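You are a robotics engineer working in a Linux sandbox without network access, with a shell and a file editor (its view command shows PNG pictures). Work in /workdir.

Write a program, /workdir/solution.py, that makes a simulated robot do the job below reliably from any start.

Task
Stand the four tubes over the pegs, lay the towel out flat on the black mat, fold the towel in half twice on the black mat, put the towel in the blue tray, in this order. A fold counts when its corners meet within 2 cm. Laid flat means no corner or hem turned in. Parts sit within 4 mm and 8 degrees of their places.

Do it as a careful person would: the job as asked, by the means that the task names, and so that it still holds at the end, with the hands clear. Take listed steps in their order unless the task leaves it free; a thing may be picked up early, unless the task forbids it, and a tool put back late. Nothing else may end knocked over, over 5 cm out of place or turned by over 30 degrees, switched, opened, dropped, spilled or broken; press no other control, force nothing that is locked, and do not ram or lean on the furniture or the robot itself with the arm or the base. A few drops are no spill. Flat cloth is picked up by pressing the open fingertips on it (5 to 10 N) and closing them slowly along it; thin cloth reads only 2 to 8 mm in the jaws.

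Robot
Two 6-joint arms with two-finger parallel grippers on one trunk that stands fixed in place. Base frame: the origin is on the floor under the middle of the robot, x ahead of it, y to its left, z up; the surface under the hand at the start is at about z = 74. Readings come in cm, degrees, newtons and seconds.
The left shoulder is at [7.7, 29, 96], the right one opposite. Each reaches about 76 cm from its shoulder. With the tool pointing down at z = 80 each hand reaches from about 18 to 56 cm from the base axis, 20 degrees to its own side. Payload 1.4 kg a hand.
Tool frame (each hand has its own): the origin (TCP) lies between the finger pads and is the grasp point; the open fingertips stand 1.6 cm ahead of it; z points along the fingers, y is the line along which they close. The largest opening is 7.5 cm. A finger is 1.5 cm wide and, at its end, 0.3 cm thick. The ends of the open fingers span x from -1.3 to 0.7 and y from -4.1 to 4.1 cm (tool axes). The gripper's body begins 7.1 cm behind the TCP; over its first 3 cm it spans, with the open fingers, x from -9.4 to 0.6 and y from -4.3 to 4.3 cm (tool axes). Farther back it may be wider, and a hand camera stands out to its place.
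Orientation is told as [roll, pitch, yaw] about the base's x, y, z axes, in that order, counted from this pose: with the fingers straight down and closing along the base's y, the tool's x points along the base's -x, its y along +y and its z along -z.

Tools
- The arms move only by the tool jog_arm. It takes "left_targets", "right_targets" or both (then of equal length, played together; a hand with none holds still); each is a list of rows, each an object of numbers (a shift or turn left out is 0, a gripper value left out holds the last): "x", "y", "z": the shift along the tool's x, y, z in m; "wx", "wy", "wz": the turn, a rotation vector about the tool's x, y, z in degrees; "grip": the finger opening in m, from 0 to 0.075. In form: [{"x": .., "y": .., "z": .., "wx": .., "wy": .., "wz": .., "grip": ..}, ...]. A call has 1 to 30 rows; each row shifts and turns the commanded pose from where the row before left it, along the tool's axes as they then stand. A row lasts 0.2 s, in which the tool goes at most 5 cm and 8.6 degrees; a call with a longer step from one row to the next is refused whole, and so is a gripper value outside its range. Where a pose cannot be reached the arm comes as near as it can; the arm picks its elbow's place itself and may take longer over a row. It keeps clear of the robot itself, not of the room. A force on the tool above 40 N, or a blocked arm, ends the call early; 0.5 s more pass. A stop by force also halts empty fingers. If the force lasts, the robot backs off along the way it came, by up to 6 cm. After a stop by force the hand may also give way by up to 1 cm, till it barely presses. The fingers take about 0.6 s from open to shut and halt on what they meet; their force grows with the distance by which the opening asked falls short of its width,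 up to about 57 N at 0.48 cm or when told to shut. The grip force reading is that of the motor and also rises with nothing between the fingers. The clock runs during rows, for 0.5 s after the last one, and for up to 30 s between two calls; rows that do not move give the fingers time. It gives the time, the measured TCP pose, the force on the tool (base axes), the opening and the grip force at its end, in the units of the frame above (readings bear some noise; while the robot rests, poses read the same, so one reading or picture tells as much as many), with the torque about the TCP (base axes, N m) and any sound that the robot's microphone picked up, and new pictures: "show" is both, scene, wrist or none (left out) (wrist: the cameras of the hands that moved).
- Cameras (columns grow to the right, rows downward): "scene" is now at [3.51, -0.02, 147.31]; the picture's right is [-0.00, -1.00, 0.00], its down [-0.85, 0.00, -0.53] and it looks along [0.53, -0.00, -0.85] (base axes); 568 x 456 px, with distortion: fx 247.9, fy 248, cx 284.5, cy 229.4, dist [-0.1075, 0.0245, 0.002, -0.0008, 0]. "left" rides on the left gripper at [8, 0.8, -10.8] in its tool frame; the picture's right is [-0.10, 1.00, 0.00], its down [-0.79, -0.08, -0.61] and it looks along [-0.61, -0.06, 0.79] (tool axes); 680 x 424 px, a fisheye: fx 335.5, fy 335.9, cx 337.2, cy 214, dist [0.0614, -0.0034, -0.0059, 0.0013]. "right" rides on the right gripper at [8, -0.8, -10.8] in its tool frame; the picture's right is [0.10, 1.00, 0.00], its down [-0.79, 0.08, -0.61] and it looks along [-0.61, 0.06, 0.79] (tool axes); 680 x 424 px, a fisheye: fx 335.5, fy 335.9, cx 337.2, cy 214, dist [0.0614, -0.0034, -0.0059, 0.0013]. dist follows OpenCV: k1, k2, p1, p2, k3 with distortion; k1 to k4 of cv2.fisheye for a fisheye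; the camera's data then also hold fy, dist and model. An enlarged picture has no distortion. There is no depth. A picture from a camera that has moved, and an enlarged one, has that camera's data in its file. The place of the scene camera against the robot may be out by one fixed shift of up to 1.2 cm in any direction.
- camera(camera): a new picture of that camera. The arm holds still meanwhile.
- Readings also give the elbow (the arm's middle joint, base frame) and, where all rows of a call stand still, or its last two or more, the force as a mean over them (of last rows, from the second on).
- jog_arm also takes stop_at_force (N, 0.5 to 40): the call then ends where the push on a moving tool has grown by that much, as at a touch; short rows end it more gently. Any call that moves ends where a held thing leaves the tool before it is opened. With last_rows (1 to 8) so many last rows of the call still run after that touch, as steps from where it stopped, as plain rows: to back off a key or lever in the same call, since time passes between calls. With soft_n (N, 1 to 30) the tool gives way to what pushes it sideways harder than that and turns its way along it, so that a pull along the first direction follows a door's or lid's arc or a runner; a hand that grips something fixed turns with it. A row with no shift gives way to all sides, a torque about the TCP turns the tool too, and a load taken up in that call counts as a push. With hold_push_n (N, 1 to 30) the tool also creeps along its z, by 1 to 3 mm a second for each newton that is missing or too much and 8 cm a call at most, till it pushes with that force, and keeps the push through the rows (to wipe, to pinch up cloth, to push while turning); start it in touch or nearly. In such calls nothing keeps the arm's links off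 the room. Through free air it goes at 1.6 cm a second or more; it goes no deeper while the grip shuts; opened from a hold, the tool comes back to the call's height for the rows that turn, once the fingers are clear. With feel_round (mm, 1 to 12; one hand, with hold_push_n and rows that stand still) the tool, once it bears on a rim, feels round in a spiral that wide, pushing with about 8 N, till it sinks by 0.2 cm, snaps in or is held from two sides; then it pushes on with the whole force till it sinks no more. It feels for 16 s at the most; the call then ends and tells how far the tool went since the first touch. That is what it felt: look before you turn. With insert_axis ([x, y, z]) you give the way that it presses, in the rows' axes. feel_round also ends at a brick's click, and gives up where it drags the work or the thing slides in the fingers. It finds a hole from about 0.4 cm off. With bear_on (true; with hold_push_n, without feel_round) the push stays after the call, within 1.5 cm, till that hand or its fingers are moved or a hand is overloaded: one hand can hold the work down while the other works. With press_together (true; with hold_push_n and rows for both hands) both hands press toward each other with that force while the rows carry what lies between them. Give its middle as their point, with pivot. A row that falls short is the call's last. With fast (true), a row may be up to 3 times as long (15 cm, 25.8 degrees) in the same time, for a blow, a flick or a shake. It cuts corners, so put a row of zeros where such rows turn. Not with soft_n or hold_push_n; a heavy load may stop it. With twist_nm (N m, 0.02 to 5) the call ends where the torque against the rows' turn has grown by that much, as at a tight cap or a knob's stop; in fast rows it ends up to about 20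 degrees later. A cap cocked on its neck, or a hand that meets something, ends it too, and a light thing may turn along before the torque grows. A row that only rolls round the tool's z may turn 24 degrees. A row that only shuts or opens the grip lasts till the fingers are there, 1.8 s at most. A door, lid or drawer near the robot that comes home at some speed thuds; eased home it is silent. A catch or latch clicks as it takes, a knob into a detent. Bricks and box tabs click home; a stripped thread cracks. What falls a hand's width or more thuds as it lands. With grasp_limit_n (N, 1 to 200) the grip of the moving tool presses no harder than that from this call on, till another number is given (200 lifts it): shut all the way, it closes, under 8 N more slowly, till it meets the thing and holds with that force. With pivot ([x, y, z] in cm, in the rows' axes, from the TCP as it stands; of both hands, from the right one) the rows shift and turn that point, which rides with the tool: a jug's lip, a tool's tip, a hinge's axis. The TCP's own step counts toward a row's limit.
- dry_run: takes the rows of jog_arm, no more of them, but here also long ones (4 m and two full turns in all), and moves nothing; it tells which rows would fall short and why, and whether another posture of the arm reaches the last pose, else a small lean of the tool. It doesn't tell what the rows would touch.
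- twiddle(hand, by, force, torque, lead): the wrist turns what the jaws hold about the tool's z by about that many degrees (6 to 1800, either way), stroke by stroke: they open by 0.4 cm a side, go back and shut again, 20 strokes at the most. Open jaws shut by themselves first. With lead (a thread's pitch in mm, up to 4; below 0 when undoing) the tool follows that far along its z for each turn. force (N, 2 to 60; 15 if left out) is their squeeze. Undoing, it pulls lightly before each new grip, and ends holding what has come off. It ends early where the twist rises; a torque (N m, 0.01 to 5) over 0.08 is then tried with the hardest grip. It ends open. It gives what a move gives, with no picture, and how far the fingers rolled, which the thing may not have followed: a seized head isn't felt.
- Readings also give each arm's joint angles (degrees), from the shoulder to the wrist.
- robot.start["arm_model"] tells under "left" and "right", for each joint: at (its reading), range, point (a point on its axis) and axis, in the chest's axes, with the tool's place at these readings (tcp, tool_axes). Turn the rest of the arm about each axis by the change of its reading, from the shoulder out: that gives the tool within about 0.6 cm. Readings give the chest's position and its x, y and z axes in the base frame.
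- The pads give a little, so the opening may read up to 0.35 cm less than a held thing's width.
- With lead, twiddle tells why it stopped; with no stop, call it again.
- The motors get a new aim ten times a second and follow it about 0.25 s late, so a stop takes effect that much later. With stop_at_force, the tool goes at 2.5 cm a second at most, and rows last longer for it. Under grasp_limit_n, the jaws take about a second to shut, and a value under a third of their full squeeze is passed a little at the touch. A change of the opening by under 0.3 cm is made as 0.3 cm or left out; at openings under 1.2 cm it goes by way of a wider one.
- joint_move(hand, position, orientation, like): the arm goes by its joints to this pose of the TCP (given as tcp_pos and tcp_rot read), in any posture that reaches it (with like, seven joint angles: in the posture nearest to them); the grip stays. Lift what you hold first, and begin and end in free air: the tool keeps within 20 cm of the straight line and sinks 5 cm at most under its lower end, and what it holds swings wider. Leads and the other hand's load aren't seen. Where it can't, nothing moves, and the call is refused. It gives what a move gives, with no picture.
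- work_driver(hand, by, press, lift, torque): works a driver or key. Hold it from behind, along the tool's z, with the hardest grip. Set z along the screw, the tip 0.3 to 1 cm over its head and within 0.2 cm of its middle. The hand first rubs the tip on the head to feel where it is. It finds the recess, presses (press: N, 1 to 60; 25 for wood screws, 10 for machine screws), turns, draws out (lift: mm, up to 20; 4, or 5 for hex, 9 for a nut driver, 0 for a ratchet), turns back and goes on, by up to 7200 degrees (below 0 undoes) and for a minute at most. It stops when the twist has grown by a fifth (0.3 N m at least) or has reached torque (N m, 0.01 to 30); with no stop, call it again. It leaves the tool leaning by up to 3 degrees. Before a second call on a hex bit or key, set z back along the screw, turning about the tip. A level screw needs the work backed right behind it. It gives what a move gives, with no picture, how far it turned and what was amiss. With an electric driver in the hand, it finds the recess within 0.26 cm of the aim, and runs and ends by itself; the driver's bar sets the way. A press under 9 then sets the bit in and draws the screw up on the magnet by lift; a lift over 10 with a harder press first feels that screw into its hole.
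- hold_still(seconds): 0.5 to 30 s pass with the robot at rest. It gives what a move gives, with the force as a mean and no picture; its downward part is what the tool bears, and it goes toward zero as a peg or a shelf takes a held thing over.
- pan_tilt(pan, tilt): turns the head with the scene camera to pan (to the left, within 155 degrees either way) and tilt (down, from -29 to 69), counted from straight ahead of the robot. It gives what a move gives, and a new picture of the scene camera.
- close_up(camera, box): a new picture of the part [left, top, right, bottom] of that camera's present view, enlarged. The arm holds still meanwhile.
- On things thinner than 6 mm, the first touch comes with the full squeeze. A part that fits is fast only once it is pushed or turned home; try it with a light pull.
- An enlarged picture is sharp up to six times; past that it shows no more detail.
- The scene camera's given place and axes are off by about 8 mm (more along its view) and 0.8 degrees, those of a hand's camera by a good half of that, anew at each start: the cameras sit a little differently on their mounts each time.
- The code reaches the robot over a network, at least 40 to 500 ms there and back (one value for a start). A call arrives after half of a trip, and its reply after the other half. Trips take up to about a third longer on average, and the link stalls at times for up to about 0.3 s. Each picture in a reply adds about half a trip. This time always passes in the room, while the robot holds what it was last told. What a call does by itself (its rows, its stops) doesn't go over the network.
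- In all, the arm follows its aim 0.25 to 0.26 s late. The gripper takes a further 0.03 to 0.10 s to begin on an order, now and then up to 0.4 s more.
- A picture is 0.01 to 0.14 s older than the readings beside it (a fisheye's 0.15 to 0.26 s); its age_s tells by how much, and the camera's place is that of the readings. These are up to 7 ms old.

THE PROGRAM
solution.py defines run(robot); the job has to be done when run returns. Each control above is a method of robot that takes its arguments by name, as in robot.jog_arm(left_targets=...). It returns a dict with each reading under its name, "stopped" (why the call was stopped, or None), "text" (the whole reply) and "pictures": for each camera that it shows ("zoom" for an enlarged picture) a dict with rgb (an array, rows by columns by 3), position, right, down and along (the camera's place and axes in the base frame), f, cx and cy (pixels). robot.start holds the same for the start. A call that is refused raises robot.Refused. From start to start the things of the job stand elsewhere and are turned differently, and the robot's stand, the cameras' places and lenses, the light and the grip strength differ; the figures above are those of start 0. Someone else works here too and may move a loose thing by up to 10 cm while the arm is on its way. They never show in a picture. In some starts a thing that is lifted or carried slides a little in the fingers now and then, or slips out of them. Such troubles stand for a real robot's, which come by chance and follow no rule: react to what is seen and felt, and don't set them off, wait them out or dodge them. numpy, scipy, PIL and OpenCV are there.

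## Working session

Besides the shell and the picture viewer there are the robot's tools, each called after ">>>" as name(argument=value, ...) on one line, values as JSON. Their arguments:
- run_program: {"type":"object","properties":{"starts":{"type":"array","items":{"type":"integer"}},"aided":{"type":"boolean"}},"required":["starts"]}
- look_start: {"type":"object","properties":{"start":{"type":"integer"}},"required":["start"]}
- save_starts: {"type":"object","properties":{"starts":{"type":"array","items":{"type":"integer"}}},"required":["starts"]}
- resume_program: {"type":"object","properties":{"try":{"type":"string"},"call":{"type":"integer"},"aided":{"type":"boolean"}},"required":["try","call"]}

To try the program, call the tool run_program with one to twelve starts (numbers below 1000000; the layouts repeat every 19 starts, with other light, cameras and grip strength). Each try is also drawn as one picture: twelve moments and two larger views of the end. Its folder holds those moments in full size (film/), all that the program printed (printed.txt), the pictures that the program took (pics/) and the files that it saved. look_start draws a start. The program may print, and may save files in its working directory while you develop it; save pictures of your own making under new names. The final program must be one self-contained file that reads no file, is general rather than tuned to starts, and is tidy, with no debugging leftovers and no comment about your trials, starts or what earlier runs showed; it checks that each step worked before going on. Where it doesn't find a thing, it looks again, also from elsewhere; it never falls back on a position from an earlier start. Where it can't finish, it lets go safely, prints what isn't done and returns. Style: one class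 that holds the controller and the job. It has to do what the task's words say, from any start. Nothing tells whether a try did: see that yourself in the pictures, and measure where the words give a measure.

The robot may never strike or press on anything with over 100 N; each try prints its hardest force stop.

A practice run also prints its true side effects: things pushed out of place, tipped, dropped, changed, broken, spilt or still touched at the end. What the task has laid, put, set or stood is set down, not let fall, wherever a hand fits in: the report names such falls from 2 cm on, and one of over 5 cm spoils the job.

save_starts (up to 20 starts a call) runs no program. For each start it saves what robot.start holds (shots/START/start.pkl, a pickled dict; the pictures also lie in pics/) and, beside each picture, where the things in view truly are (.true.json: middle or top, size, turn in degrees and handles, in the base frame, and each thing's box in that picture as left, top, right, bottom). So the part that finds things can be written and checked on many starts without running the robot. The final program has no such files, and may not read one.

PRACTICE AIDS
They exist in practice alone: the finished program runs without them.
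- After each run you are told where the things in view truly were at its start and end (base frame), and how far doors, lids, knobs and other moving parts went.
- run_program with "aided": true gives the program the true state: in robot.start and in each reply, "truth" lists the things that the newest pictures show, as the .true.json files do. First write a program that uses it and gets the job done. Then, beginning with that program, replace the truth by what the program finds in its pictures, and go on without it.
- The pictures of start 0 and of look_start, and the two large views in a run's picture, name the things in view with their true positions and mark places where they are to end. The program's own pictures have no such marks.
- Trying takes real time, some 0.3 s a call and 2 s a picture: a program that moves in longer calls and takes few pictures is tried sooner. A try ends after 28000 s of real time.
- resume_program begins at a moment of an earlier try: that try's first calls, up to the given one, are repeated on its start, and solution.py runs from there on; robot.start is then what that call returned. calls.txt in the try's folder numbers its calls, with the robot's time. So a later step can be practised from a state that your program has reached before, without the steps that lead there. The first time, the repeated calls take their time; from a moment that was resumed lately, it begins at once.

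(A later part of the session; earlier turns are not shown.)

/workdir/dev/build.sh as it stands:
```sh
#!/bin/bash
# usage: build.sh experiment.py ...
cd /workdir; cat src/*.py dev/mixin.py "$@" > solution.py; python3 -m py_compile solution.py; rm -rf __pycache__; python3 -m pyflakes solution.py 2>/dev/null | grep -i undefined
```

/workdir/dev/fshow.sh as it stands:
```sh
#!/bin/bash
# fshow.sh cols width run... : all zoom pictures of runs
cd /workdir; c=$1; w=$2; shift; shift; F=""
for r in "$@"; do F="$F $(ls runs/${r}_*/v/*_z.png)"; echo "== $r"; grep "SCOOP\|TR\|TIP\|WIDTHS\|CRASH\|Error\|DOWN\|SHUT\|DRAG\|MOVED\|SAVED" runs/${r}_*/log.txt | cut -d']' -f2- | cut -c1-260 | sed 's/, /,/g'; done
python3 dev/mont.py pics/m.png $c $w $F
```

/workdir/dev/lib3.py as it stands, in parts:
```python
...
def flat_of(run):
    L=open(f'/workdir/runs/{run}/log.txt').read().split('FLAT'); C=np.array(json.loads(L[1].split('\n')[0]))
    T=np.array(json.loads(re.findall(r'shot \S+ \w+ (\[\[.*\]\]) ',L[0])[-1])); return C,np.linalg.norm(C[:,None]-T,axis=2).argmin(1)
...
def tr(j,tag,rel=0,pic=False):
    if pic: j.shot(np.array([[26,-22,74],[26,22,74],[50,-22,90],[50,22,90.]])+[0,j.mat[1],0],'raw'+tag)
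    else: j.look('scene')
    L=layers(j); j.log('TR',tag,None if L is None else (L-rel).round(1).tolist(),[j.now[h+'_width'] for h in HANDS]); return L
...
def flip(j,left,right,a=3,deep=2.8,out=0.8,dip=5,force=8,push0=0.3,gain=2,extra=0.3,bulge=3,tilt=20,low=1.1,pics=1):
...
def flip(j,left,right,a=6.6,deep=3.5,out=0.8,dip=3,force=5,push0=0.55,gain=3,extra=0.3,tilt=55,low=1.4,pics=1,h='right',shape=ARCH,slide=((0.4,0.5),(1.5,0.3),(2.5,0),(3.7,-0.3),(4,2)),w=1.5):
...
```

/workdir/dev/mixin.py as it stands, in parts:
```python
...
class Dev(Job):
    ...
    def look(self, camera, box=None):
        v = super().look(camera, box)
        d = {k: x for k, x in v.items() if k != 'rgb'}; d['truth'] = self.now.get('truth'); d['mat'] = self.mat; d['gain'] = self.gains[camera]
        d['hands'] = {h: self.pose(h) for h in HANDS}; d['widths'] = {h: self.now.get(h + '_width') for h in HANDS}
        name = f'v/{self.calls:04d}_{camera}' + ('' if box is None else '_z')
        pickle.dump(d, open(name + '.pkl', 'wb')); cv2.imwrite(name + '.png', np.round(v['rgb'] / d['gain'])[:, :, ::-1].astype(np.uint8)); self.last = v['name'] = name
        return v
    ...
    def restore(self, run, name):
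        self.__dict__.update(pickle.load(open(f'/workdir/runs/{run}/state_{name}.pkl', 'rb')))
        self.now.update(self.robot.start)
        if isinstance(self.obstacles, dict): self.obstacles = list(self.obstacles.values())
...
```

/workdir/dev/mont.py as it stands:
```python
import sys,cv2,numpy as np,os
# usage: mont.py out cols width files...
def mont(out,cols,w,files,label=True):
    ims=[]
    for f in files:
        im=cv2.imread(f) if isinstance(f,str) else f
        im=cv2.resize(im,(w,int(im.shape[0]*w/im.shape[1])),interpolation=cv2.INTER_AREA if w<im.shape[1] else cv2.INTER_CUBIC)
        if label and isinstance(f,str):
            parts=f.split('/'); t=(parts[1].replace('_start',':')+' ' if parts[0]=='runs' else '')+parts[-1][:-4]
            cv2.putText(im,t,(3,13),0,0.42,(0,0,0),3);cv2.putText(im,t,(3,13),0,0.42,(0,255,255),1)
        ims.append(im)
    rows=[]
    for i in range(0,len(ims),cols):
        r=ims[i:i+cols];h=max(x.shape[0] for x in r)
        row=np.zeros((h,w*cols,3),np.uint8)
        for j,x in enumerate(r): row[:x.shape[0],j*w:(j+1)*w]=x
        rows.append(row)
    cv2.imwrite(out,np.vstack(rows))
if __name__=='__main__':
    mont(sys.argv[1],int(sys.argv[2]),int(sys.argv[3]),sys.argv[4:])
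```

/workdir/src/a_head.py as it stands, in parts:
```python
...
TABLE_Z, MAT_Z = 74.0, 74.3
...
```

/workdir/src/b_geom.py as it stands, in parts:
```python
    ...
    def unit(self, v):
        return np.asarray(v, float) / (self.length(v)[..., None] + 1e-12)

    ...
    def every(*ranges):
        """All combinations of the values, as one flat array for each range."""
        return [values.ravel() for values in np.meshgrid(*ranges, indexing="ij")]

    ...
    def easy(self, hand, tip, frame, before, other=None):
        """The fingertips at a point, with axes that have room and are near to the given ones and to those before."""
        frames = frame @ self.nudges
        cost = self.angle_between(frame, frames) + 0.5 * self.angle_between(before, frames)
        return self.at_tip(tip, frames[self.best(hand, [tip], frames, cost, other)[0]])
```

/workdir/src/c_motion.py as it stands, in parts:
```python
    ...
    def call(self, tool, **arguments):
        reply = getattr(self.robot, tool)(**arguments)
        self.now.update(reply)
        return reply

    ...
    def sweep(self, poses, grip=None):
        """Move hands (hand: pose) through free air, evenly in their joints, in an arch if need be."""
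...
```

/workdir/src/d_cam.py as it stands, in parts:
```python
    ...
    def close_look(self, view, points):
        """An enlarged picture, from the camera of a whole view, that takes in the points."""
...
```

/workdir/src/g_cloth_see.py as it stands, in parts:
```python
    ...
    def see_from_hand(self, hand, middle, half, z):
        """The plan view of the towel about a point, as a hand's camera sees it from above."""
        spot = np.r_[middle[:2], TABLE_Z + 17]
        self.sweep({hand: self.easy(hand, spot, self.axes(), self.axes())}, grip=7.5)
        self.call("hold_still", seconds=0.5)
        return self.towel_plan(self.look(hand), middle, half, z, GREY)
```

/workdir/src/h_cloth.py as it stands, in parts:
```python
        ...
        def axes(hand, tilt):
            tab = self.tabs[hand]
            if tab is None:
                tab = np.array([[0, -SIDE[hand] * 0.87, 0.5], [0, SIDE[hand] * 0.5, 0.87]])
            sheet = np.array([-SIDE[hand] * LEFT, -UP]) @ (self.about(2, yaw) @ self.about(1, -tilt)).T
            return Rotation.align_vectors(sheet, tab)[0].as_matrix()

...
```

```bash
cd /workdir; cat src/d_cam.py src/f_tubes.py
```

```text
    # ------------------------------------------------------------------- cameras

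    def look(self, camera, box=None):
        """A new picture, whole or of a box, with the camera's calibrated place."""
        if box is None:
            picture = self.call("camera", camera=camera)["pictures"][camera]
        else:
            picture = self.call("close_up", camera=camera, box=[int(v) for v in box])["pictures"]["zoom"]
        told = (np.array(picture["position"]), np.column_stack([picture[k] for k in ("right", "down", "along")]))
        view = dict(picture, camera=camera, told=told, joints=None if camera == "scene" else self.joints(camera))
        view["place"] = self.camera_place(view, self.scene_error if camera == "scene" else self.arm_error[camera])
        if camera not in self.gains:
            self.gains[camera] = GREY / self.own_grey(view)
        gains = self.gains[camera]
        view["rgb"] = np.minimum(picture["rgb"] * gains, 255 * gains.min()).astype(np.float32)  # glare stays white
        return view

    def own_grey(self, view):
        """The colour that dark grey has in a whole picture: the robot's plate, or for a hand's camera the mat."""
        a, b, _, d = PLATE_TOP if view["camera"] == "scene" else self.mat_corners()
        u, v = self.every(*[np.linspace(0.15, 0.85, 30)] * 2)
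        pixels = self.project(view, a + np.outer(u, b - a) + np.outer(v, d - a)).astype(int)
        columns, rows = pixels[((pixels >= 0) & (pixels < view["rgb"].shape[1::-1])).all(1)].T
        colours = cv2.blur(view["rgb"].astype(np.float32), (5, 5))[rows, columns] + 1
        return np.median(colours / colours[:, 1:2], axis=0) * np.median(colours[:, 1])

    def camera_place(self, view, error):
        p, frame = view["told"]
        if view["camera"] != "scene":
            read, read_frame = self.chain(view["camera"], view["joints"])[0]
            true, true_frame = self.true_pose(view["camera"], view["joints"], error)
            shift = true_frame @ read_frame.T
            p, frame = true + shift @ (p - read), shift @ frame
        return p + frame @ error[-6:-3], frame @ self.turn(error[-3:])

    @staticmethod
    def project(view, points):
        """Pixels of points."""
        local = (np.asarray(points, float) - view["place"][0]) @ view["place"][1]
        x, y, z = np.moveaxis(local, -1, 0)
        k, model = view.get("dist"), view.get("model")
        if model == "fisheye":
            r = np.hypot(x, y) + 1e-9
            angle = np.arctan2(r, z)
            scale = angle * np.polyval([*k[::-1], 1], angle ** 2) / r
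            x, y = x * scale, y * scale
        else:
            x, y = x / np.maximum(z, 1e-3), y / np.maximum(z, 1e-3)
        if model == "radial":
            r2 = x * x + y * y
            scale = np.polyval([k[4], k[1], k[0], 1], r2)
            x, y = (x * scale + 2 * k[2] * x * y + k[3] * (r2 + 2 * x * x),
                    y * scale + k[2] * (r2 + 2 * y * y) + 2 * k[3] * x * y)
        return np.stack([view["cx"] + view["f"] * x, view["cy"] + view.get("fy", view["f"]) * y], -1)

    def rays(self, view, pixels):
        """Directions of pixels, in the camera's own axes."""
        flat = np.asarray(pixels, float).reshape(-1, 1, 2)
        matrix = np.array([[view["f"], 0, view["cx"]], [0, view.get("fy", view["f"]), view["cy"]], [0, 0, 1.0]])
        undo = cv2.fisheye.undistortPoints if view.get("model") == "fisheye" else cv2.undistortPoints
        xy = undo(flat, matrix, np.array(view.get("dist", np.zeros(5)), float)).reshape(np.shape(pixels))
        return self.unit(np.concatenate([xy, np.ones_like(xy[..., :1])], -1))

    def at_height(self, view, pixels, z):
        """The points at the height z that pixels show."""
        p, frame = view["place"]
        d = self.rays(view, pixels) @ frame.T
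        return p + d * ((z - p[2]) / np.minimum(d[..., 2], -1e-3))[..., None]

    def close_look(self, view, points):
        """An enlarged picture, from the camera of a whole view, that takes in the points."""
        height, width = view["rgb"].shape[:2]
        pixels = self.project(view, points)
        middle = (pixels.min(0) + pixels.max(0)) / 2
        half = np.maximum(np.ptp(pixels, axis=0) / 2, 30)
        low, high = np.maximum(middle - half, 0), np.minimum(middle + half, [width, height])
        return self.look(view["camera"], [*low, *high])

    @staticmethod
    def tints(rgb, blur=1.0):
        """Brightness, and the log ratios of green to red and of green to blue."""
        r, g, b = np.moveaxis(cv2.GaussianBlur(np.maximum(rgb, 0), (0, 0), blur) + 4, -1, 0)
        return g, np.log(g / r), np.log(g / b)

    def table_and_grey(self, rgb):
        light, over_red, over_blue = self.tints(rgb)
        green = over_red + over_blue
        table = (green > 0.24) & (over_red > 0.1) & (over_blue > 0.02)
        grey = (np.abs(green) < 0.16) & (np.abs(over_red - over_blue) < 0.3) & (light < 2.1 * GREY)
        return ndimage.binary_opening(table), ndimage.binary_opening(grey)

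    def table_top(self, view):
        """Where a picture shows the table's green, and all that lies within its outline."""
        table = self.largest(self.table_and_grey(view["rgb"])[0])
        within = np.zeros(table.shape, np.uint8)
        if table.any():
            cv2.fillConvexPoly(within, cv2.convexHull(np.argwhere(table)[:, ::-1].copy()), 1)
        return table, within > 0

    # --------------------------------------------------------------- calibration

    def mat_corners(self, mat=None, grow=0.0):
        x, y, yaw, depth, width = self.mat if mat is None else mat
        signs = np.array([[1, -1, 0], [1, 1, 0], [-1, 1, 0], [-1, -1, 0]])
        return [x, y, MAT_Z] + (signs * [depth + grow, width + grow, 0]) @ self.turn([0, 0, yaw]).T

    def find_mat(self, view):
        """The mat is the largest dark patch that the table's green surrounds."""
        dark = self.table_and_grey(view["rgb"])[1] & self.table_top(view)[1]
        patch = self.largest(ndimage.binary_opening(dark, iterations=4))
        if patch.sum() < 2000:
            return None
        points = self.at_height(view, np.argwhere(patch)[:, ::-1], MAT_Z)[:, :2].astype(np.float32)
        (x, y), size, yaw = cv2.minAreaRect(points)
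        quarters = int(round(yaw / 90))
        return np.array([x, y, yaw - 90 * quarters, *np.roll(size, quarters) / 2])

    @staticmethod
    def largest(mask):
        labels, count = ndimage.label(mask)
        return labels == 1 + np.argmax(np.bincount(labels.ravel())[1:]) if count else mask

    def mat_edges(self, view):
        """Rays to the mat's edges in a picture, as a list of (edge's number, rays)."""
        table, grey = self.table_and_grey(view["rgb"])
        green = self.tints(view["rgb"])[0]
        slope = np.stack([cv2.Sobel(green, cv2.CV_32F, 1, 0), cv2.Sobel(green, cv2.CV_32F, 0, 1)], -1) / 8
        steep = np.linalg.norm(slope, axis=-1)
        usable = np.pad(np.ones(np.subtract(steep.shape, 14), np.uint8), 7)
        if view.get("model") == "fisheye":
            cv2.fillPoly(usable, [OWN_HAND], 0)
        rows, columns = np.nonzero(usable & (steep > 2))
        across = np.round(5 * self.unit(slope[rows, columns])).astype(int)
        between = table[rows + across[:, 1], columns + across[:, 0]] & grey[rows - across[:, 1], columns - across[:, 0]]
        rows, columns = rows[between], columns[between]
        if len(rows) < 50:
            return []
        pixels, out, here = np.c_[columns, rows], self.unit(slope[rows, columns]), steep[rows, columns]
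        before, after = (ndimage.map_coordinates(steep, (pixels + s * out).T[::-1], order=1) for s in (-1, 1))
        crest = (here > before) & (here >= after)
        pixels = (pixels + out * (0.5 * (before - after) / (before - 2 * here + after - 1e-6))[:, None])[crest]
        rays, outer = self.rays(view, pixels), self.rays(view, pixels + out[crest])
        corners = (self.mat_corners() - view["place"][0]) @ view["place"][1]
        inward = self.unit(np.cross(np.roll(corners, -1, 0), corners))
        within = (rays @ inward.T > -0.17).all(1)
        found, dice = [], np.random.default_rng(0)
        for edge, normal in enumerate(inward):
            mine = rays[within & (np.abs(rays @ normal) < 0.17) & (self.unit(outer - rays) @ normal < -0.85)]
            if len(mine) < 40:
                continue
            planes = self.unit(np.cross(*mine[dice.integers(len(mine), size=(2, 150))]))
            hits = (np.abs(planes @ mine.T) * view["f"] < 0.7) & (np.abs(planes @ normal) > 0.98)[:, None]
            mine = mine[hits[hits.sum(1).argmax()]]
            if len(mine) >= 40:
                _, along, plane = np.linalg.svd(mine, full_matrices=False)[2]
                ends = mine[np.argsort(mine @ along)[[len(mine) // 8, -len(mine) // 8]]]
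                found.append((edge, ends - np.outer(ends @ plane, plane)))
        return found

    def sight_mat(self, view):
        edges = self.mat_edges(view)
        self.sightings.append(({k: view[k] for k in ("camera", "told", "joints")}, edges))
        return len(edges)

    def adjust(self):
        """Fit the mat and the errors of arms and cameras to all sightings of the mat's edges."""
        size = len(ARM_DOUBT)
        doubt = np.r_[ARM_DOUBT, ARM_DOUBT, SCENE_DOUBT]

        def split(x):
            return {"left": x[:size], "right": x[size:2 * size], "scene": x[2 * size:-5]}, x[-5:]

        def misses(x):
            errors, mat = split(x)
            corners, out = self.mat_corners(mat), []
            for view, edges in self.sightings:
                p, frame = self.camera_place(view, errors[view["camera"]])
                sides = np.roll(corners, -1, 0) - corners
                facing = np.cross(sides, p - corners)[:, 2:] < 0  # there the mat's foot is seen
                normals = self.unit(np.cross(corners - facing * UP * (MAT_Z - TABLE_Z) - p, sides)) @ frame
                noise = 0.0005 if view["camera"] == "scene" else 0.004
                out += [rays @ normals[edge] / noise for edge, rays in edges]
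            out = np.concatenate(out)
            return np.r_[out / (1 + (out / 3) ** 2) ** 0.25, x[:-5] / doubt, (mat - self.mat) / 5]

        start = np.r_[self.arm_error["left"], self.arm_error["right"], self.scene_error, self.mat]
        errors, self.mat = split(least_squares(misses, start, method="lm", ftol=1e-4).x)
        self.scene_error = errors.pop("scene")
        self.arm_error = errors

    def calibrate(self):
        """Show the mat to every camera from several postures and fit the robot's errors to it."""
        for hand in HANDS:
            self.take_over(hand, self.joints_for(hand, self.parked(hand)))
        for pan in (0, 10, -10):
            self.call("pan_tilt", pan=pan, tilt=58)
            self.call("hold_still", seconds=0.5)
            self.overview = self.look("scene")
            self.mat = self.find_mat(self.overview)
            if self.mat is not None:
                break
        else:
            raise Unfinished("the mat was not found")
        self.sight_mat(self.close_look(self.overview, self.mat_corners(grow=3)))
        for hand, side in zip(HANDS, (1, -1)):
            for dx, dy, z, heading, lean, tip in CALIBRATION:
                p = np.array([max(self.mat[0] + dx, 24), self.mat[1] + side * dy, TABLE_Z + z])
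                pose = p, self.axes(-side * heading, lean, -side * tip)
                if self.room(hand, pose) > 0.7:
                    with contextlib.suppress(Blocked):
                        self.sweep({hand: pose}, grip=7.5)
                        self.call("hold_still", seconds=0.5)
                        self.sight_mat(self.look(hand))
            self.park(hand)
        self.adjust()
        self.overview["place"] = self.camera_place(self.overview, self.scene_error)
        green = np.argwhere(self.table_top(self.overview)[0])[:, ::-1]
        self.wall = np.percentile(self.at_height(self.overview, green, TABLE_Z)[:, 1], 99.8)


    # ---------------------------------------------------------- handling the tubes

    def tube_grip(self, hand, tube, peg):
        """How to hold a tube so that there is room both where it stands and at its peg.

        Gives a cost, how high the tube is gripped, and the tool's axes at both places.
        """
        height, lean, heading = np.meshgrid((3.8, 4.5, 5.2), range(-30, 61, 5), range(-120, 121, 10), indexing="ij")
        frames, costs = self.axes(heading, lean), []
        for foot in (tube, peg):
            bearing, low = self.bearing(hand, foot), foot + height[..., None] * UP
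            room = np.minimum(self.room(hand, (low, frames)), self.room(hand, (low + 6 * UP + 0.5 * self.level(bearing), frames)))
            costs.append(0.1 * np.abs(heading - bearing) + 0.15 * np.abs(lean - 25) + 3 * height + 20 * np.maximum(ROOM - room, 0))
        total = costs[0].min(-1) + costs[1].min(-1)
        best = np.unravel_index(total.argmin(), total.shape)
        return total[best], height[best][0], *(frames[best][cost[best].argmin()] for cost in costs)

    def wrist_look(self, hand, foot, height):
        """An enlarged picture, from the hand, of what stands that high on a point."""
        return self.close_look(self.look(hand), foot + np.stack(self.every((-2.5, 2.5), (-2.5, 2.5), (-0.5, height)), -1))

    def holds_tube(self, hand):
        return abs(self.now[hand + "_width"] - 2 * TUBE[0, 1]) < 0.5

    def held_tube(self, hand):
        """Foot and axis of the tube in the hand."""
        p, frame = self.pose(hand)
        return p + frame @ self.tube[0], frame @ self.tube[1]

    def note_tube(self, hand, foot, axis):
        p, frame = self.pose(hand)
        self.tube = (foot - p) @ frame, axis @ frame

    def review_tube(self, hand, view):
        """See how the tube sits in the fingers now: it may have slid or swung."""
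        (p, frame), (foot, axis), fits = self.pose(hand), self.tube, []
        for slid, swung in ((0, 0), (1.2, 0), (2.4, 0), (-1.2, 0), (0, 13), (0, 26), (0, -13), (0, -26)):
            axes = frame @ self.about(1, swung)
            fit = self.fit_tube(view, p + axes @ (foot - slid * axis), axes @ axis, (0.3, 0.3, 1, 2, 2))
            if fit is not None:
                fits.append((fit[2] - 0.04 * bool(slid) - 0.08 * bool(swung), *fit[:2]))
        if fits:
            self.note_tube(hand, *max(fits, key=lambda fit: fit[0])[1:])

    def upright(self, foot, frame):
        """The pose, near the given axes, that stands the held tube on a point."""
        frame = Rotation.align_vectors([UP], [frame @ self.tube[1]])[0].as_matrix() @ frame
        return foot - frame @ self.tube[0], frame

    def take_tube(self, hand, foot, height, frame):
        """Look at a tube from the hand and grip it; True if it is then held."""
        self.sweep({hand: (foot + 15 * UP, frame)}, grip=5)
        self.move(hand, (foot + 11 * UP, frame))
        fit = self.fit_tube(self.wrist_look(hand, foot, 7), foot, doubt=(0.5, 0.5, 0.5, 0.01, 0.01))
        if fit is None or fit[2] < 0.2:
            return False
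        for above, step in ((9, 2), (height, 1.2)):
            self.move(hand, (fit[0] + above * UP, frame), step=step)
            self.settle(hand)
        self.grip({hand: 0})
        self.note_tube(hand, fit[0], UP)
        self.tube[0][1] = 0
        return self.holds_tube(hand)

    def carry_tube(self, hand, foot, frame):
        """Lift the held tube over all that stands on the table and bring it above a point."""
        top = max(obstacle[3] for obstacle in self.obstacles) + 3.5
        self.move(hand, self.upright(np.r_[self.held_tube(hand)[0][:2], top], self.aim(hand)[1]), step=2)
        self.sweep({hand: self.upright(np.r_[foot[:2], top], frame)})
        self.call("hold_still", seconds=0.5)
        if not self.holds_tube(hand):
            raise Blocked("the tube slipped out of the fingers")
        self.review_tube(hand, self.wrist_look(hand, self.held_tube(hand)[0] - 2 * UP, 9))

    def seat_tube(self, hand, peg, frame):
        """Line the held tube up with a peg and lower it; True if the peg is then well inside it."""
        lean = np.degrees(np.arcsin(-frame[2, 0]))
        in_sight = np.interp(lean, (40, 58), (6, 4.8)) * UP + np.interp(lean, (-25, 20), (4, 0)) * np.cross(frame[:, 1], UP)
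        circling = 0.4 * self.level(np.arange(16) * 45) + np.linspace(2.8, 1.3, 16)[:, None] * UP
        for _ in range(3):
            self.move(hand, self.upright(peg + in_sight, frame), step=1.2)
            self.settle(hand, within=0.3)
            view = self.wrist_look(hand, peg, 14)
            peg = self.fit_peg(view, peg, (1, 1, 0.4, 0.01, 0.01), 2)
            if peg is None:
                return False
            self.review_tube(hand, view)
            aim = peg - PEG_BIAS * self.unit(peg - view["place"][0])
            self.move(hand, self.upright(aim + 4.5 * UP, frame), step=0.6)
            self.settle(hand, within=0.15)
            self.move(hand, *(self.upright(aim + shift, frame) for shift in (2.8 * UP, *circling, UP, -0.5 * UP)), step=0.6)
            self.review_tube(hand, self.wrist_look(hand, peg, 9))
            off = self.held_tube(hand)[0] - peg
            if off[2] < 2.2 and self.length(off[:2]) < 1.2:
                return True
            self.move(hand, self.upright(peg + 5 * UP, frame), step=1.2)
        return False

    def leave_tube(self, hand):
        """Open the fingers and take them up off the tube."""
        p, frame = self.aim(hand)
        self.grip({hand: 4.2})
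        self.move(hand, (p + 7 * UP, frame), step=1.5)
        self.tube = None

    def move_tube(self, hand, tube, peg, height, taking, setting):
        """Stand a tube over a peg, or, failing that, back where it was."""
        try:
            if self.take_tube(hand, tube, height, taking):
                self.carry_tube(hand, peg, setting)
                if self.seat_tube(hand, peg, setting):
                    self.leave_tube(hand)
        except Blocked as trouble:
            print("with a tube:", trouble)
        if self.holds_tube(hand):
            self.carry_tube(hand, tube, taking)
            self.move(hand, self.upright(tube + 2 * UP, taking), step=2)
            self.move(hand, self.upright(tube - 0.5 * UP, taking), step=0.7)
        if self.tube is not None:
            self.leave_tube(hand)

    def draw_drainer(self, hand, peg, tubes):
        """Draw the drainer a little toward the arm by its nearest peg, but not into a tube."""
        _, height, frame, _ = self.tube_grip(hand, peg - 2 * UP, peg - 2 * UP)
        p = peg + (height - 2) * UP
        way = np.clip(self.length(peg - tubes).min() - 6.5, 0, 3.5) * self.level(self.bearing(hand, peg))
        self.sweep({hand: (p + 9 * UP, frame)}, grip=4.2)
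        self.move(hand, (p + 4 * UP, frame), (p, frame), step=1.2)
        self.grip({hand: 0})
        self.move(hand, (p - way, frame), step=0.5)
        self.leave_tube(hand)

    def stand_tubes(self, hand="right"):
        """Put tubes on the pegs, the farthest peg first, till all four are seen to be covered."""
        self.squeeze([hand], 40)
        drawn = False
        for _ in range(12):
            self.park(hand)
            bench = self.see_tubes()
            if bench["covered"] < 4 and not (bench["pegs"] and bench["tubes"]):
                p, frame = self.parked(hand)
                self.sweep({hand: (p - 12 * LEFT, frame)})
                self.call("hold_still", seconds=0.5)
                bench = self.see_tubes()
            if bench["covered"] == 4:
                self.squeeze([hand], 200)
                return
            if not (bench["pegs"] and bench["tubes"]):
                continue
            pegs = sorted(bench["pegs"], key=lambda peg: self.length(peg - ARM_BASE[hand]))
            elbow = self.joints_for(hand, (pegs[-1] + 9 * UP, self.axes(self.bearing(hand, pegs[-1]), 55)))[2]
            if elbow < JOINT_LOW[2] + 6 and not drawn:
                self.draw_drainer(hand, pegs[0], bench["tubes"])
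                drawn = True
                continue
            grips = [(*self.tube_grip(hand, tube, pegs[-1]), tube) for tube in bench["tubes"]]
            _, *grip, tube = min(grips, key=lambda grip: grip[0] - 0.05 * grip[-1][0])
            self.move_tube(hand, tube, pegs[-1], *grip)
        raise Unfinished("not all of the tubes stand over pegs")
```

```bash
cd /workdir; cat >> dev/lib3.py <<'EOF'
PEEL=((0.07,0.08,0),(0.17,0.12,0.1),(0.33,0.14,0.4),(0.8,0.13,1),(0.95,0.07,1),(1,0,1))
def side_look(j,h,p,tag=''):
    """oblique wrist view of the packet's open corner from the right/near side"""
    j.sweep({h:j.easy(h,np.r_[p[:2],MAT_Z+7]+[2,-7,0],j.axes(0,0,25),j.axes(0,0,25))},grip=7.5); j.call('hold_still',seconds=0.5)
    v=j.look(h); j.close_look(v,p+np.stack(j.every((-3,15),(-3,8),(0,2)),-1))
EOF
cat > dev/e46.py <<'EOF'
def main(j):
    run='065_start45'; j.restore(run,'fold1'); C,j.order=flat_of(run); A=tr(j,'start'); B=A.copy(); B[:,2]=MAT_Z; along=j.unit(B[0]-B[3]); k=j.run_no-122
    S=[((0.4,0.5),(1.5,0.3),(2.5,0),(3.7,-0.3),(5,-0.5),(5.2,2)),((0.4,0.1),(1.5,-0.2),(2.5,-0.4),(3.7,-0.6),(5,-0.7),(5.2,2))][k]
    flip(j,B[3],B[0],a=6.4,h='left',shape=PEEL,tilt=[20,35][k],slide=S,w=[1.5,1.0][k],extra=0.0)
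    j.see_from_hand('left',B[0]+[6,4,0],(10,12),MAT_Z+0.8); j.look('left',[180,30,500,260])
EOF
dev/build.sh dev/lib3.py dev/e46.py
```

```text
(no output)
```

>>> resume_program(try="065_start45", call=227, aided=true)

```text
start 45: the program ran to its end; ended at 442 s after 32 calls; force stops 0; side effects: none; picture: runs/122_start45/film.png
truly, at the start (base frame, cm): peg drainer middle [55.0, -24.6, 76.5], turned -86.0 degrees; rinsed tube middle [61.5, -34.4, 77.3], turned -159.0 degrees; rinsed tube middle [44.9, -22.8, 77.3], turned 165.0 degrees; rinsed tube middle [37.8, -25.8, 77.3], turned -52.0 degrees; rinsed tube middle [35.7, -33.3, 77.3], turned -124.0 degrees; towel middle [55.4, 40.7, 75.9], its own corners [[50.9, 46.1, 77.2], [50.3, 31.8, 74.5], [63.6, 32.1, 74.5], [62.6, 49.1, 74.8]], 30% lying open; black mat top [43.0, 3.5, 74.3], turned -90.0 degrees; tray top [33.5, 39.2, 74.4], turned -93.0 degrees; blue tray middle [33.5, 39.2, 75.1], turned -93.0 degrees; low tub middle [55.8, 40.6, 76.0], turned -88.0 degrees
truly, at the end (base frame, cm): peg drainer middle [55.0, -24.6, 76.5], turned -86.0 degrees; rinsed tube middle [61.5, -34.4, 77.3], turned -159.0 degrees; rinsed tube middle [44.9, -22.8, 77.3], turned 165.0 degrees; rinsed tube middle [37.8, -25.8, 77.3], turned -52.0 degrees; rinsed tube middle [35.7, -33.3, 77.3], turned -124.0 degrees; towel middle [35.5, -6.5, 74.9], its own corners [[30.2, -14.5, 74.9], [30.9, -14.5, 76.0], [30.7, -16.6, 75.4], [29.3, -12.9, 75.8]], 28% lying open; black mat top [43.0, 3.5, 74.3], turned -90.0 degrees; tray top [33.5, 39.2, 74.4], turned -93.0 degrees
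```

>>> resume_program(try="065_start45", call=227, aided=true)

```text
start 45: the program ran to its end; ended at 446 s after 36 calls; force stops 0; side effects: none; picture: runs/123_start45/film.png
truly, at the start (base frame, cm): peg drainer middle [55.0, -24.6, 76.5], turned -86.0 degrees; rinsed tube middle [61.5, -34.4, 77.3], turned -159.0 degrees; rinsed tube middle [44.9, -22.8, 77.3], turned 165.0 degrees; rinsed tube middle [37.8, -25.8, 77.3], turned -52.0 degrees; rinsed tube middle [35.7, -33.3, 77.3], turned -124.0 degrees; towel middle [55.4, 40.7, 75.9], its own corners [[50.9, 46.1, 77.2], [50.3, 31.8, 74.5], [63.6, 32.1, 74.5], [62.6, 49.1, 74.8]], 30% lying open; black mat top [43.0, 3.5, 74.3], turned -90.0 degrees; tray top [33.5, 39.2, 74.4], turned -93.0 degrees; blue tray middle [33.5, 39.2, 75.1], turned -93.0 degrees; low tub middle [55.8, 40.6, 76.0], turned -88.0 degrees
truly, at the end (base frame, cm): peg drainer middle [55.0, -24.6, 76.5], turned -86.0 degrees; rinsed tube middle [61.5, -34.4, 77.3], turned -159.0 degrees; rinsed tube middle [44.9, -22.8, 77.3], turned 165.0 degrees; rinsed tube middle [37.8, -25.8, 77.3], turned -52.0 degrees; rinsed tube middle [35.7, -33.3, 77.3], turned -124.0 degrees; towel middle [35.5, -9.5, 74.8], its own corners [[30.1, -14.5, 74.6], [30.5, -20.0, 74.8], [30.5, -21.8, 74.2], [28.8, -13.0, 75.5]], 32% lying open; black mat top [43.0, 3.5, 74.3], turned -90.0 degrees; tray top [33.5, 39.2, 74.4], turned -93.0 degrees
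```

```bash
cd /workdir; dev/fshow.sh 5 400 122 123
```

```text
== 122
 TR start [[29.4,-15.1,74.9],[28.8,-13.9,76.1],[28.2,19.0,75.9],[28.5,18.6,74.9]] [1.5,1.52]
 SCOOP [ 0.   -0.05 -1.  ] [-1.   -0.02  0.  ] 6.71286325391471
 DOWN [array([-0.21, 0.28,-0.22])]
 SHUT [(3.8,2.8,0.1,-0.16),(3.3,3.1,-0.52,-0.12),(2.7,1.5,-0.05,-0.16),(2.2,1.4,0.13,-0.15),(1.6,1.8,0.15,-0.13),(1.1,2.2,0.17,-0.12),(0.4,2.7,0.2,-0.07)] [18.0]
 TIP [ 6.26 -2.59  0.  ]
 TR shut [[0.0,0.1,0.6],[-0.8,1.7,1.6],[1.7,1.0,2.1],[1.0,-0.0,1.0]] [0.36,1.52]
 TR end [[0.0,0.1,0.7],[-0.4,1.8,1.9],[2.1,6.2,4.2],[2.6,6.2,3.4]] [0.36,1.52]
 TIP [6.17 2.91 1.51] [ 0.23  0.11 -0.97]
 TR free [[0.0,0.0,0.6],[-0.9,1.6,1.5],[0.5,-2.1,1.1],[0.7,-0.0,1.7]] [1.46,1.52]
== 123
 TR start [[29.4,-15.1,74.9],[28.8,-13.9,76.1],[28.2,19.0,75.9],[28.5,18.6,74.9]] [1.5,1.52]
 SCOOP [ 0.   -0.05 -1.  ] [-1.   -0.02  0.  ] 6.71286325391471
 DOWN [array([-0.22, 0.36,-0.25])]
 SHUT [(3.8,2.8,0.15,-0.19),(3.3,3.2,-0.48,-0.14),(2.6,1.7,-0.1,-0.14),(2.2,1.4,0.01,-0.13),(1.8,1.5,-0.19,-0.14),(1.2,0.9,-0.01,-0.11),(0.4,0.8,0.2,-0.1)] [16.2]
 TIP [ 6.24 -2.59  0.  ]
 TR shut [[0.0,0.0,0.7],[-0.8,1.6,1.6],[1.1,1.0,2.0],[1.0,-0.0,0.9]] [0.36,1.52]
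 TR end [[0.0,0.0,0.7],[-0.6,1.7,1.8],[0.7,5.7,3.5],[3.2,6.6,1.9]] [0.36,1.52]
 TIP [6.27 2.63 1.87] [ 0.43  0.15 -0.89]
 TR free [[-0.1,0.0,0.3],[-1.4,1.5,1.2],[0.3,-7.3,-0.1],[0.3,-5.5,0.5]] [0.92,1.52]
```

View /workdir/pics/m.png

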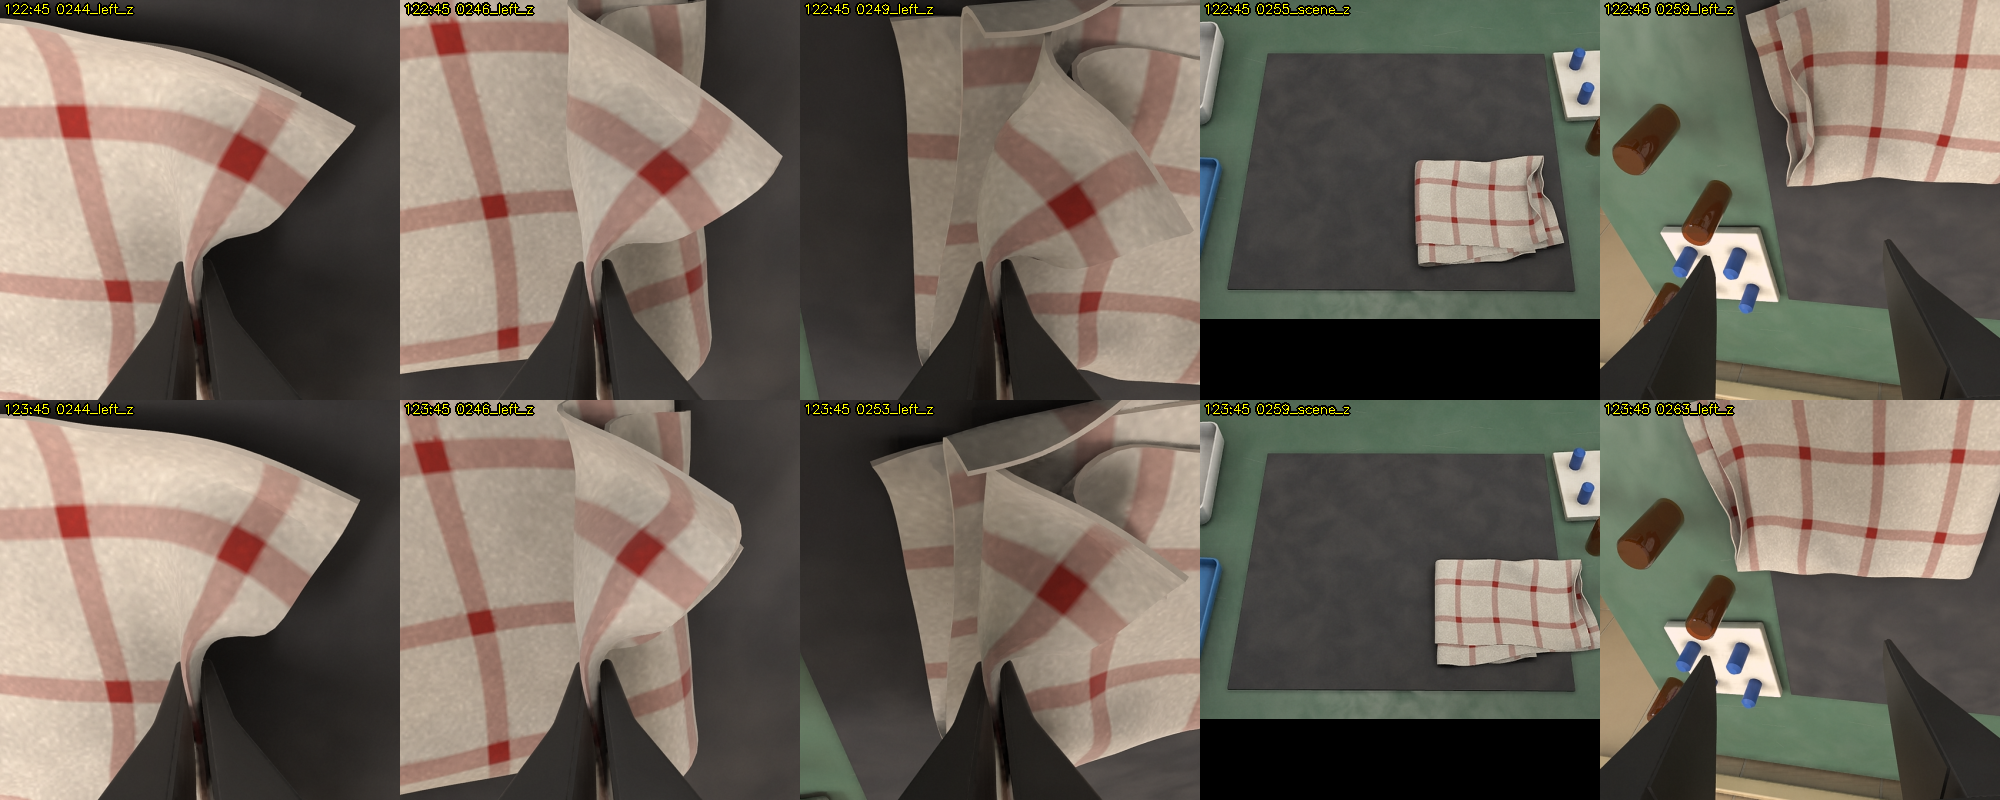

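```bash
cd /workdir; grep -n "^def " dev/lib2.py dev/foldlib.py | cut -c1-200; grep -l "SCOOP" runs/*/log.txt | tr '\n' ' '; echo; grep -l "DRAG\|MOVED" runs/*/log.txt | tr '\n' ' '
```

```text
dev/lib2.py:1:def tr(j,tag,pic=False,rel=None):
dev/lib2.py:6:def flat_of(run):
dev/lib2.py:10:def flipped(j,F,d,tilt,yaw):
dev/lib2.py:12:def scoop_plan(j,h,c,d,c2,yaw,tilts=range(20,51,10),tilts2=range(0,51,10)):
dev/lib2.py:20:def scoop(j,h,c,d,F,tilt,w=3.5,under=0.8,force=4,out=1.2,rise=0.5):
dev/lib2.py:30:def flip_over(j,h,start,end,d,F,t1,t2,yaw,bulge=6,pics=1,ref=None,lift=1.0):
dev/lib2.py:36:def slip_out(j,h,out,w=2.0):
dev/lib2.py:40:def pinch6(j,holds,force=10,pics=0):
dev/lib2.py:53:def fold1(j,C,inset=1.5,deep=2.5,w=3.5,tilt=30,short=1.8,low=0.8,pics=1,shape=FOLD,wipe=0.8):
dev/lib2.py:67:def plan2(j,h,c,c2,offs=(45,30,15),t1s=(10,20)):
dev/lib2.py:77:def scoop2(j,h,c,d,F,tilt,w=3.8,out=1.0,end=1.4,force=2,pics=1):
dev/lib2.py:89:def hold4(j,hand,c,inward,deep,out,dip,leans=(0,-10,10,-20,20,30)):
dev/lib2.py:96:def probe2(j,h,H,force=8):
dev/lib2.py:100:def ridge(j,h,spot,inward,deep=2.5):
dev/lib2.py:109:def fold2(j,h,start,end,a=3,deep=3.3,bulge=5,short=2.6,tilt=10,wipe=1.0,dip=2,pics=1):
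dev/lib2.py:117:def pinch7(j,holds,force=8,sweep=1.0,lift=2):
dev/lib2.py:128:def creases(j,plan):
dev/lib2.py:133:def cone(j,h,a,b,ref,elev=25,yaw=0,inset=1.2,deep=2.4,slack=0.5,step=2,pics=1,short=2.4,stages=((20,40,60),(80,100),(120,140),(160,180))):
dev/lib2.py:144:def pin2(j,h,spot,other,force=15,z=0.3):
dev/lib2.py:150:def shut(j,holds,force,share=0):
dev/lib2.py:164:def fold2b(j,start,end,ref,a=3,deep=3.8,out=0.8,dip=3,force=10,pin=15,where=17,bulge=5,short=3.6,tilt=20,wipe=1.0,h='right'):
dev/lib2.py:175:def flip2(j,start,end,ref,a=2.2,deep=4.2,out=0.8,dip=4.5,force=10,where=27,bulge=5,extra=0.7,tilt=20,h='right',shape=FOLD):
dev/lib2.py:184:def strokes(j,h,base,out,pts,step=1):
dev/lib2.py:186:def iron(j,h,spot,out,w=6,dip=3,force=10,share=0.5,z=0.6):
dev/lib2.py:193:def trd(j,tag,ref):
dev/lib2.py:198:def to_tray(j,A,edge='roll',deep=3.0,out=1.0,dip=7,force=8,t2=45,pin=0,pics=1):
dev/lib2.py:211:def draw_tray(j,A,deep=2.6,out=0.9,dip=7,force=6,pin=0,high=6,pics=1,tilt=0,share=0):
dev/foldlib.py:1:def tr(j,tag,pic=False,rel=None):
dev/foldlib.py:6:def flat_of(run):
dev/foldlib.py:10:def drag(j,hand,spot,shift,force=3,z=0.3,lean=0,opening=0,head=None):
dev/foldlib.py:18:def pinch2(j,holds,force=10,wait=3):
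dev/foldlib.py:28:def fold2(j,h,start,end,a=4,bulge=0,bite=1.9,opening=4.2,short=2.8,tilt=10,pin=True,shape=FOLD,wipe=1.1,pics=1,lift=1.0,step=2):
dev/foldlib.py:43:def hold3(j,hand,edge,inward,deep=2.2,out=0.9,dip=7,offs=(0,-10,10),other=None):
dev/foldlib.py:50:def pinch3(j,holds,force=7,sweep=1.0):
dev/foldlib.py:60:def fold3(j,h,start,end,a=2.5,bulge=5,deep=2.6,dip=7,force=7,sweep=1.0,short=3,tilt=10,pin=True,shape=FOLD,wipe=1.1,step=2,stop=0):
dev/foldlib.py:74:def pinch4(j,h,edge,inward,deep,out,rise,force=10,still=1.0,cap=15):
dev/foldlib.py:84:def probe(j,h,H):
dev/foldlib.py:87:def creases(j,plan):
dev/foldlib.py:92:def pinch5(j,holds,force=8):
dev/foldlib.py:100:def foldC(j,h,a,b,ref,inset=1.3,bulge=-6,lift=1,step=2,when=(0,.3,.75,1),shape=FOLD):
runs/079_start45/log.txt runs/080_start45/log.txt runs/082_start45/log.txt runs/083_start45/log.txt runs/084_start45/log.txt runs/085_start45/log.txt runs/086_start45/log.txt runs/087_start45/log.txt runs/088_start45/log.txt runs/089_start45/log.txt runs/090_start45/log.txt runs/091_start45/log.txt runs/092_start45/log.txt runs/093_start45/log.txt runs/094_start45/log.txt runs/095_start45/log.txt runs/096_start45/log.txt runs/097_start45/log.txt runs/098_start45/log.txt runs/099_start45/log.txt runs/100_start45/log.txt runs/101_start45/log.txt runs/102_start45/log.txt runs/103_start45/log.txt runs/104_start45/log.txt runs/105_start45/log.txt runs/106_start45/log.txt runs/107_start45/log.txt runs/113_start45/log.txt runs/114_start45/log.txt runs/115_start45/log.txt runs/116_start45/log.txt runs/117_start45/log.txt runs/118_start45/log.txt runs/119_start45/log.txt runs/122_start45/log.txt runs/123_start45/log.txt 
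runs/066_start45/log.txt runs/099_start45/log.txt runs/120_start45/log.txt 
```

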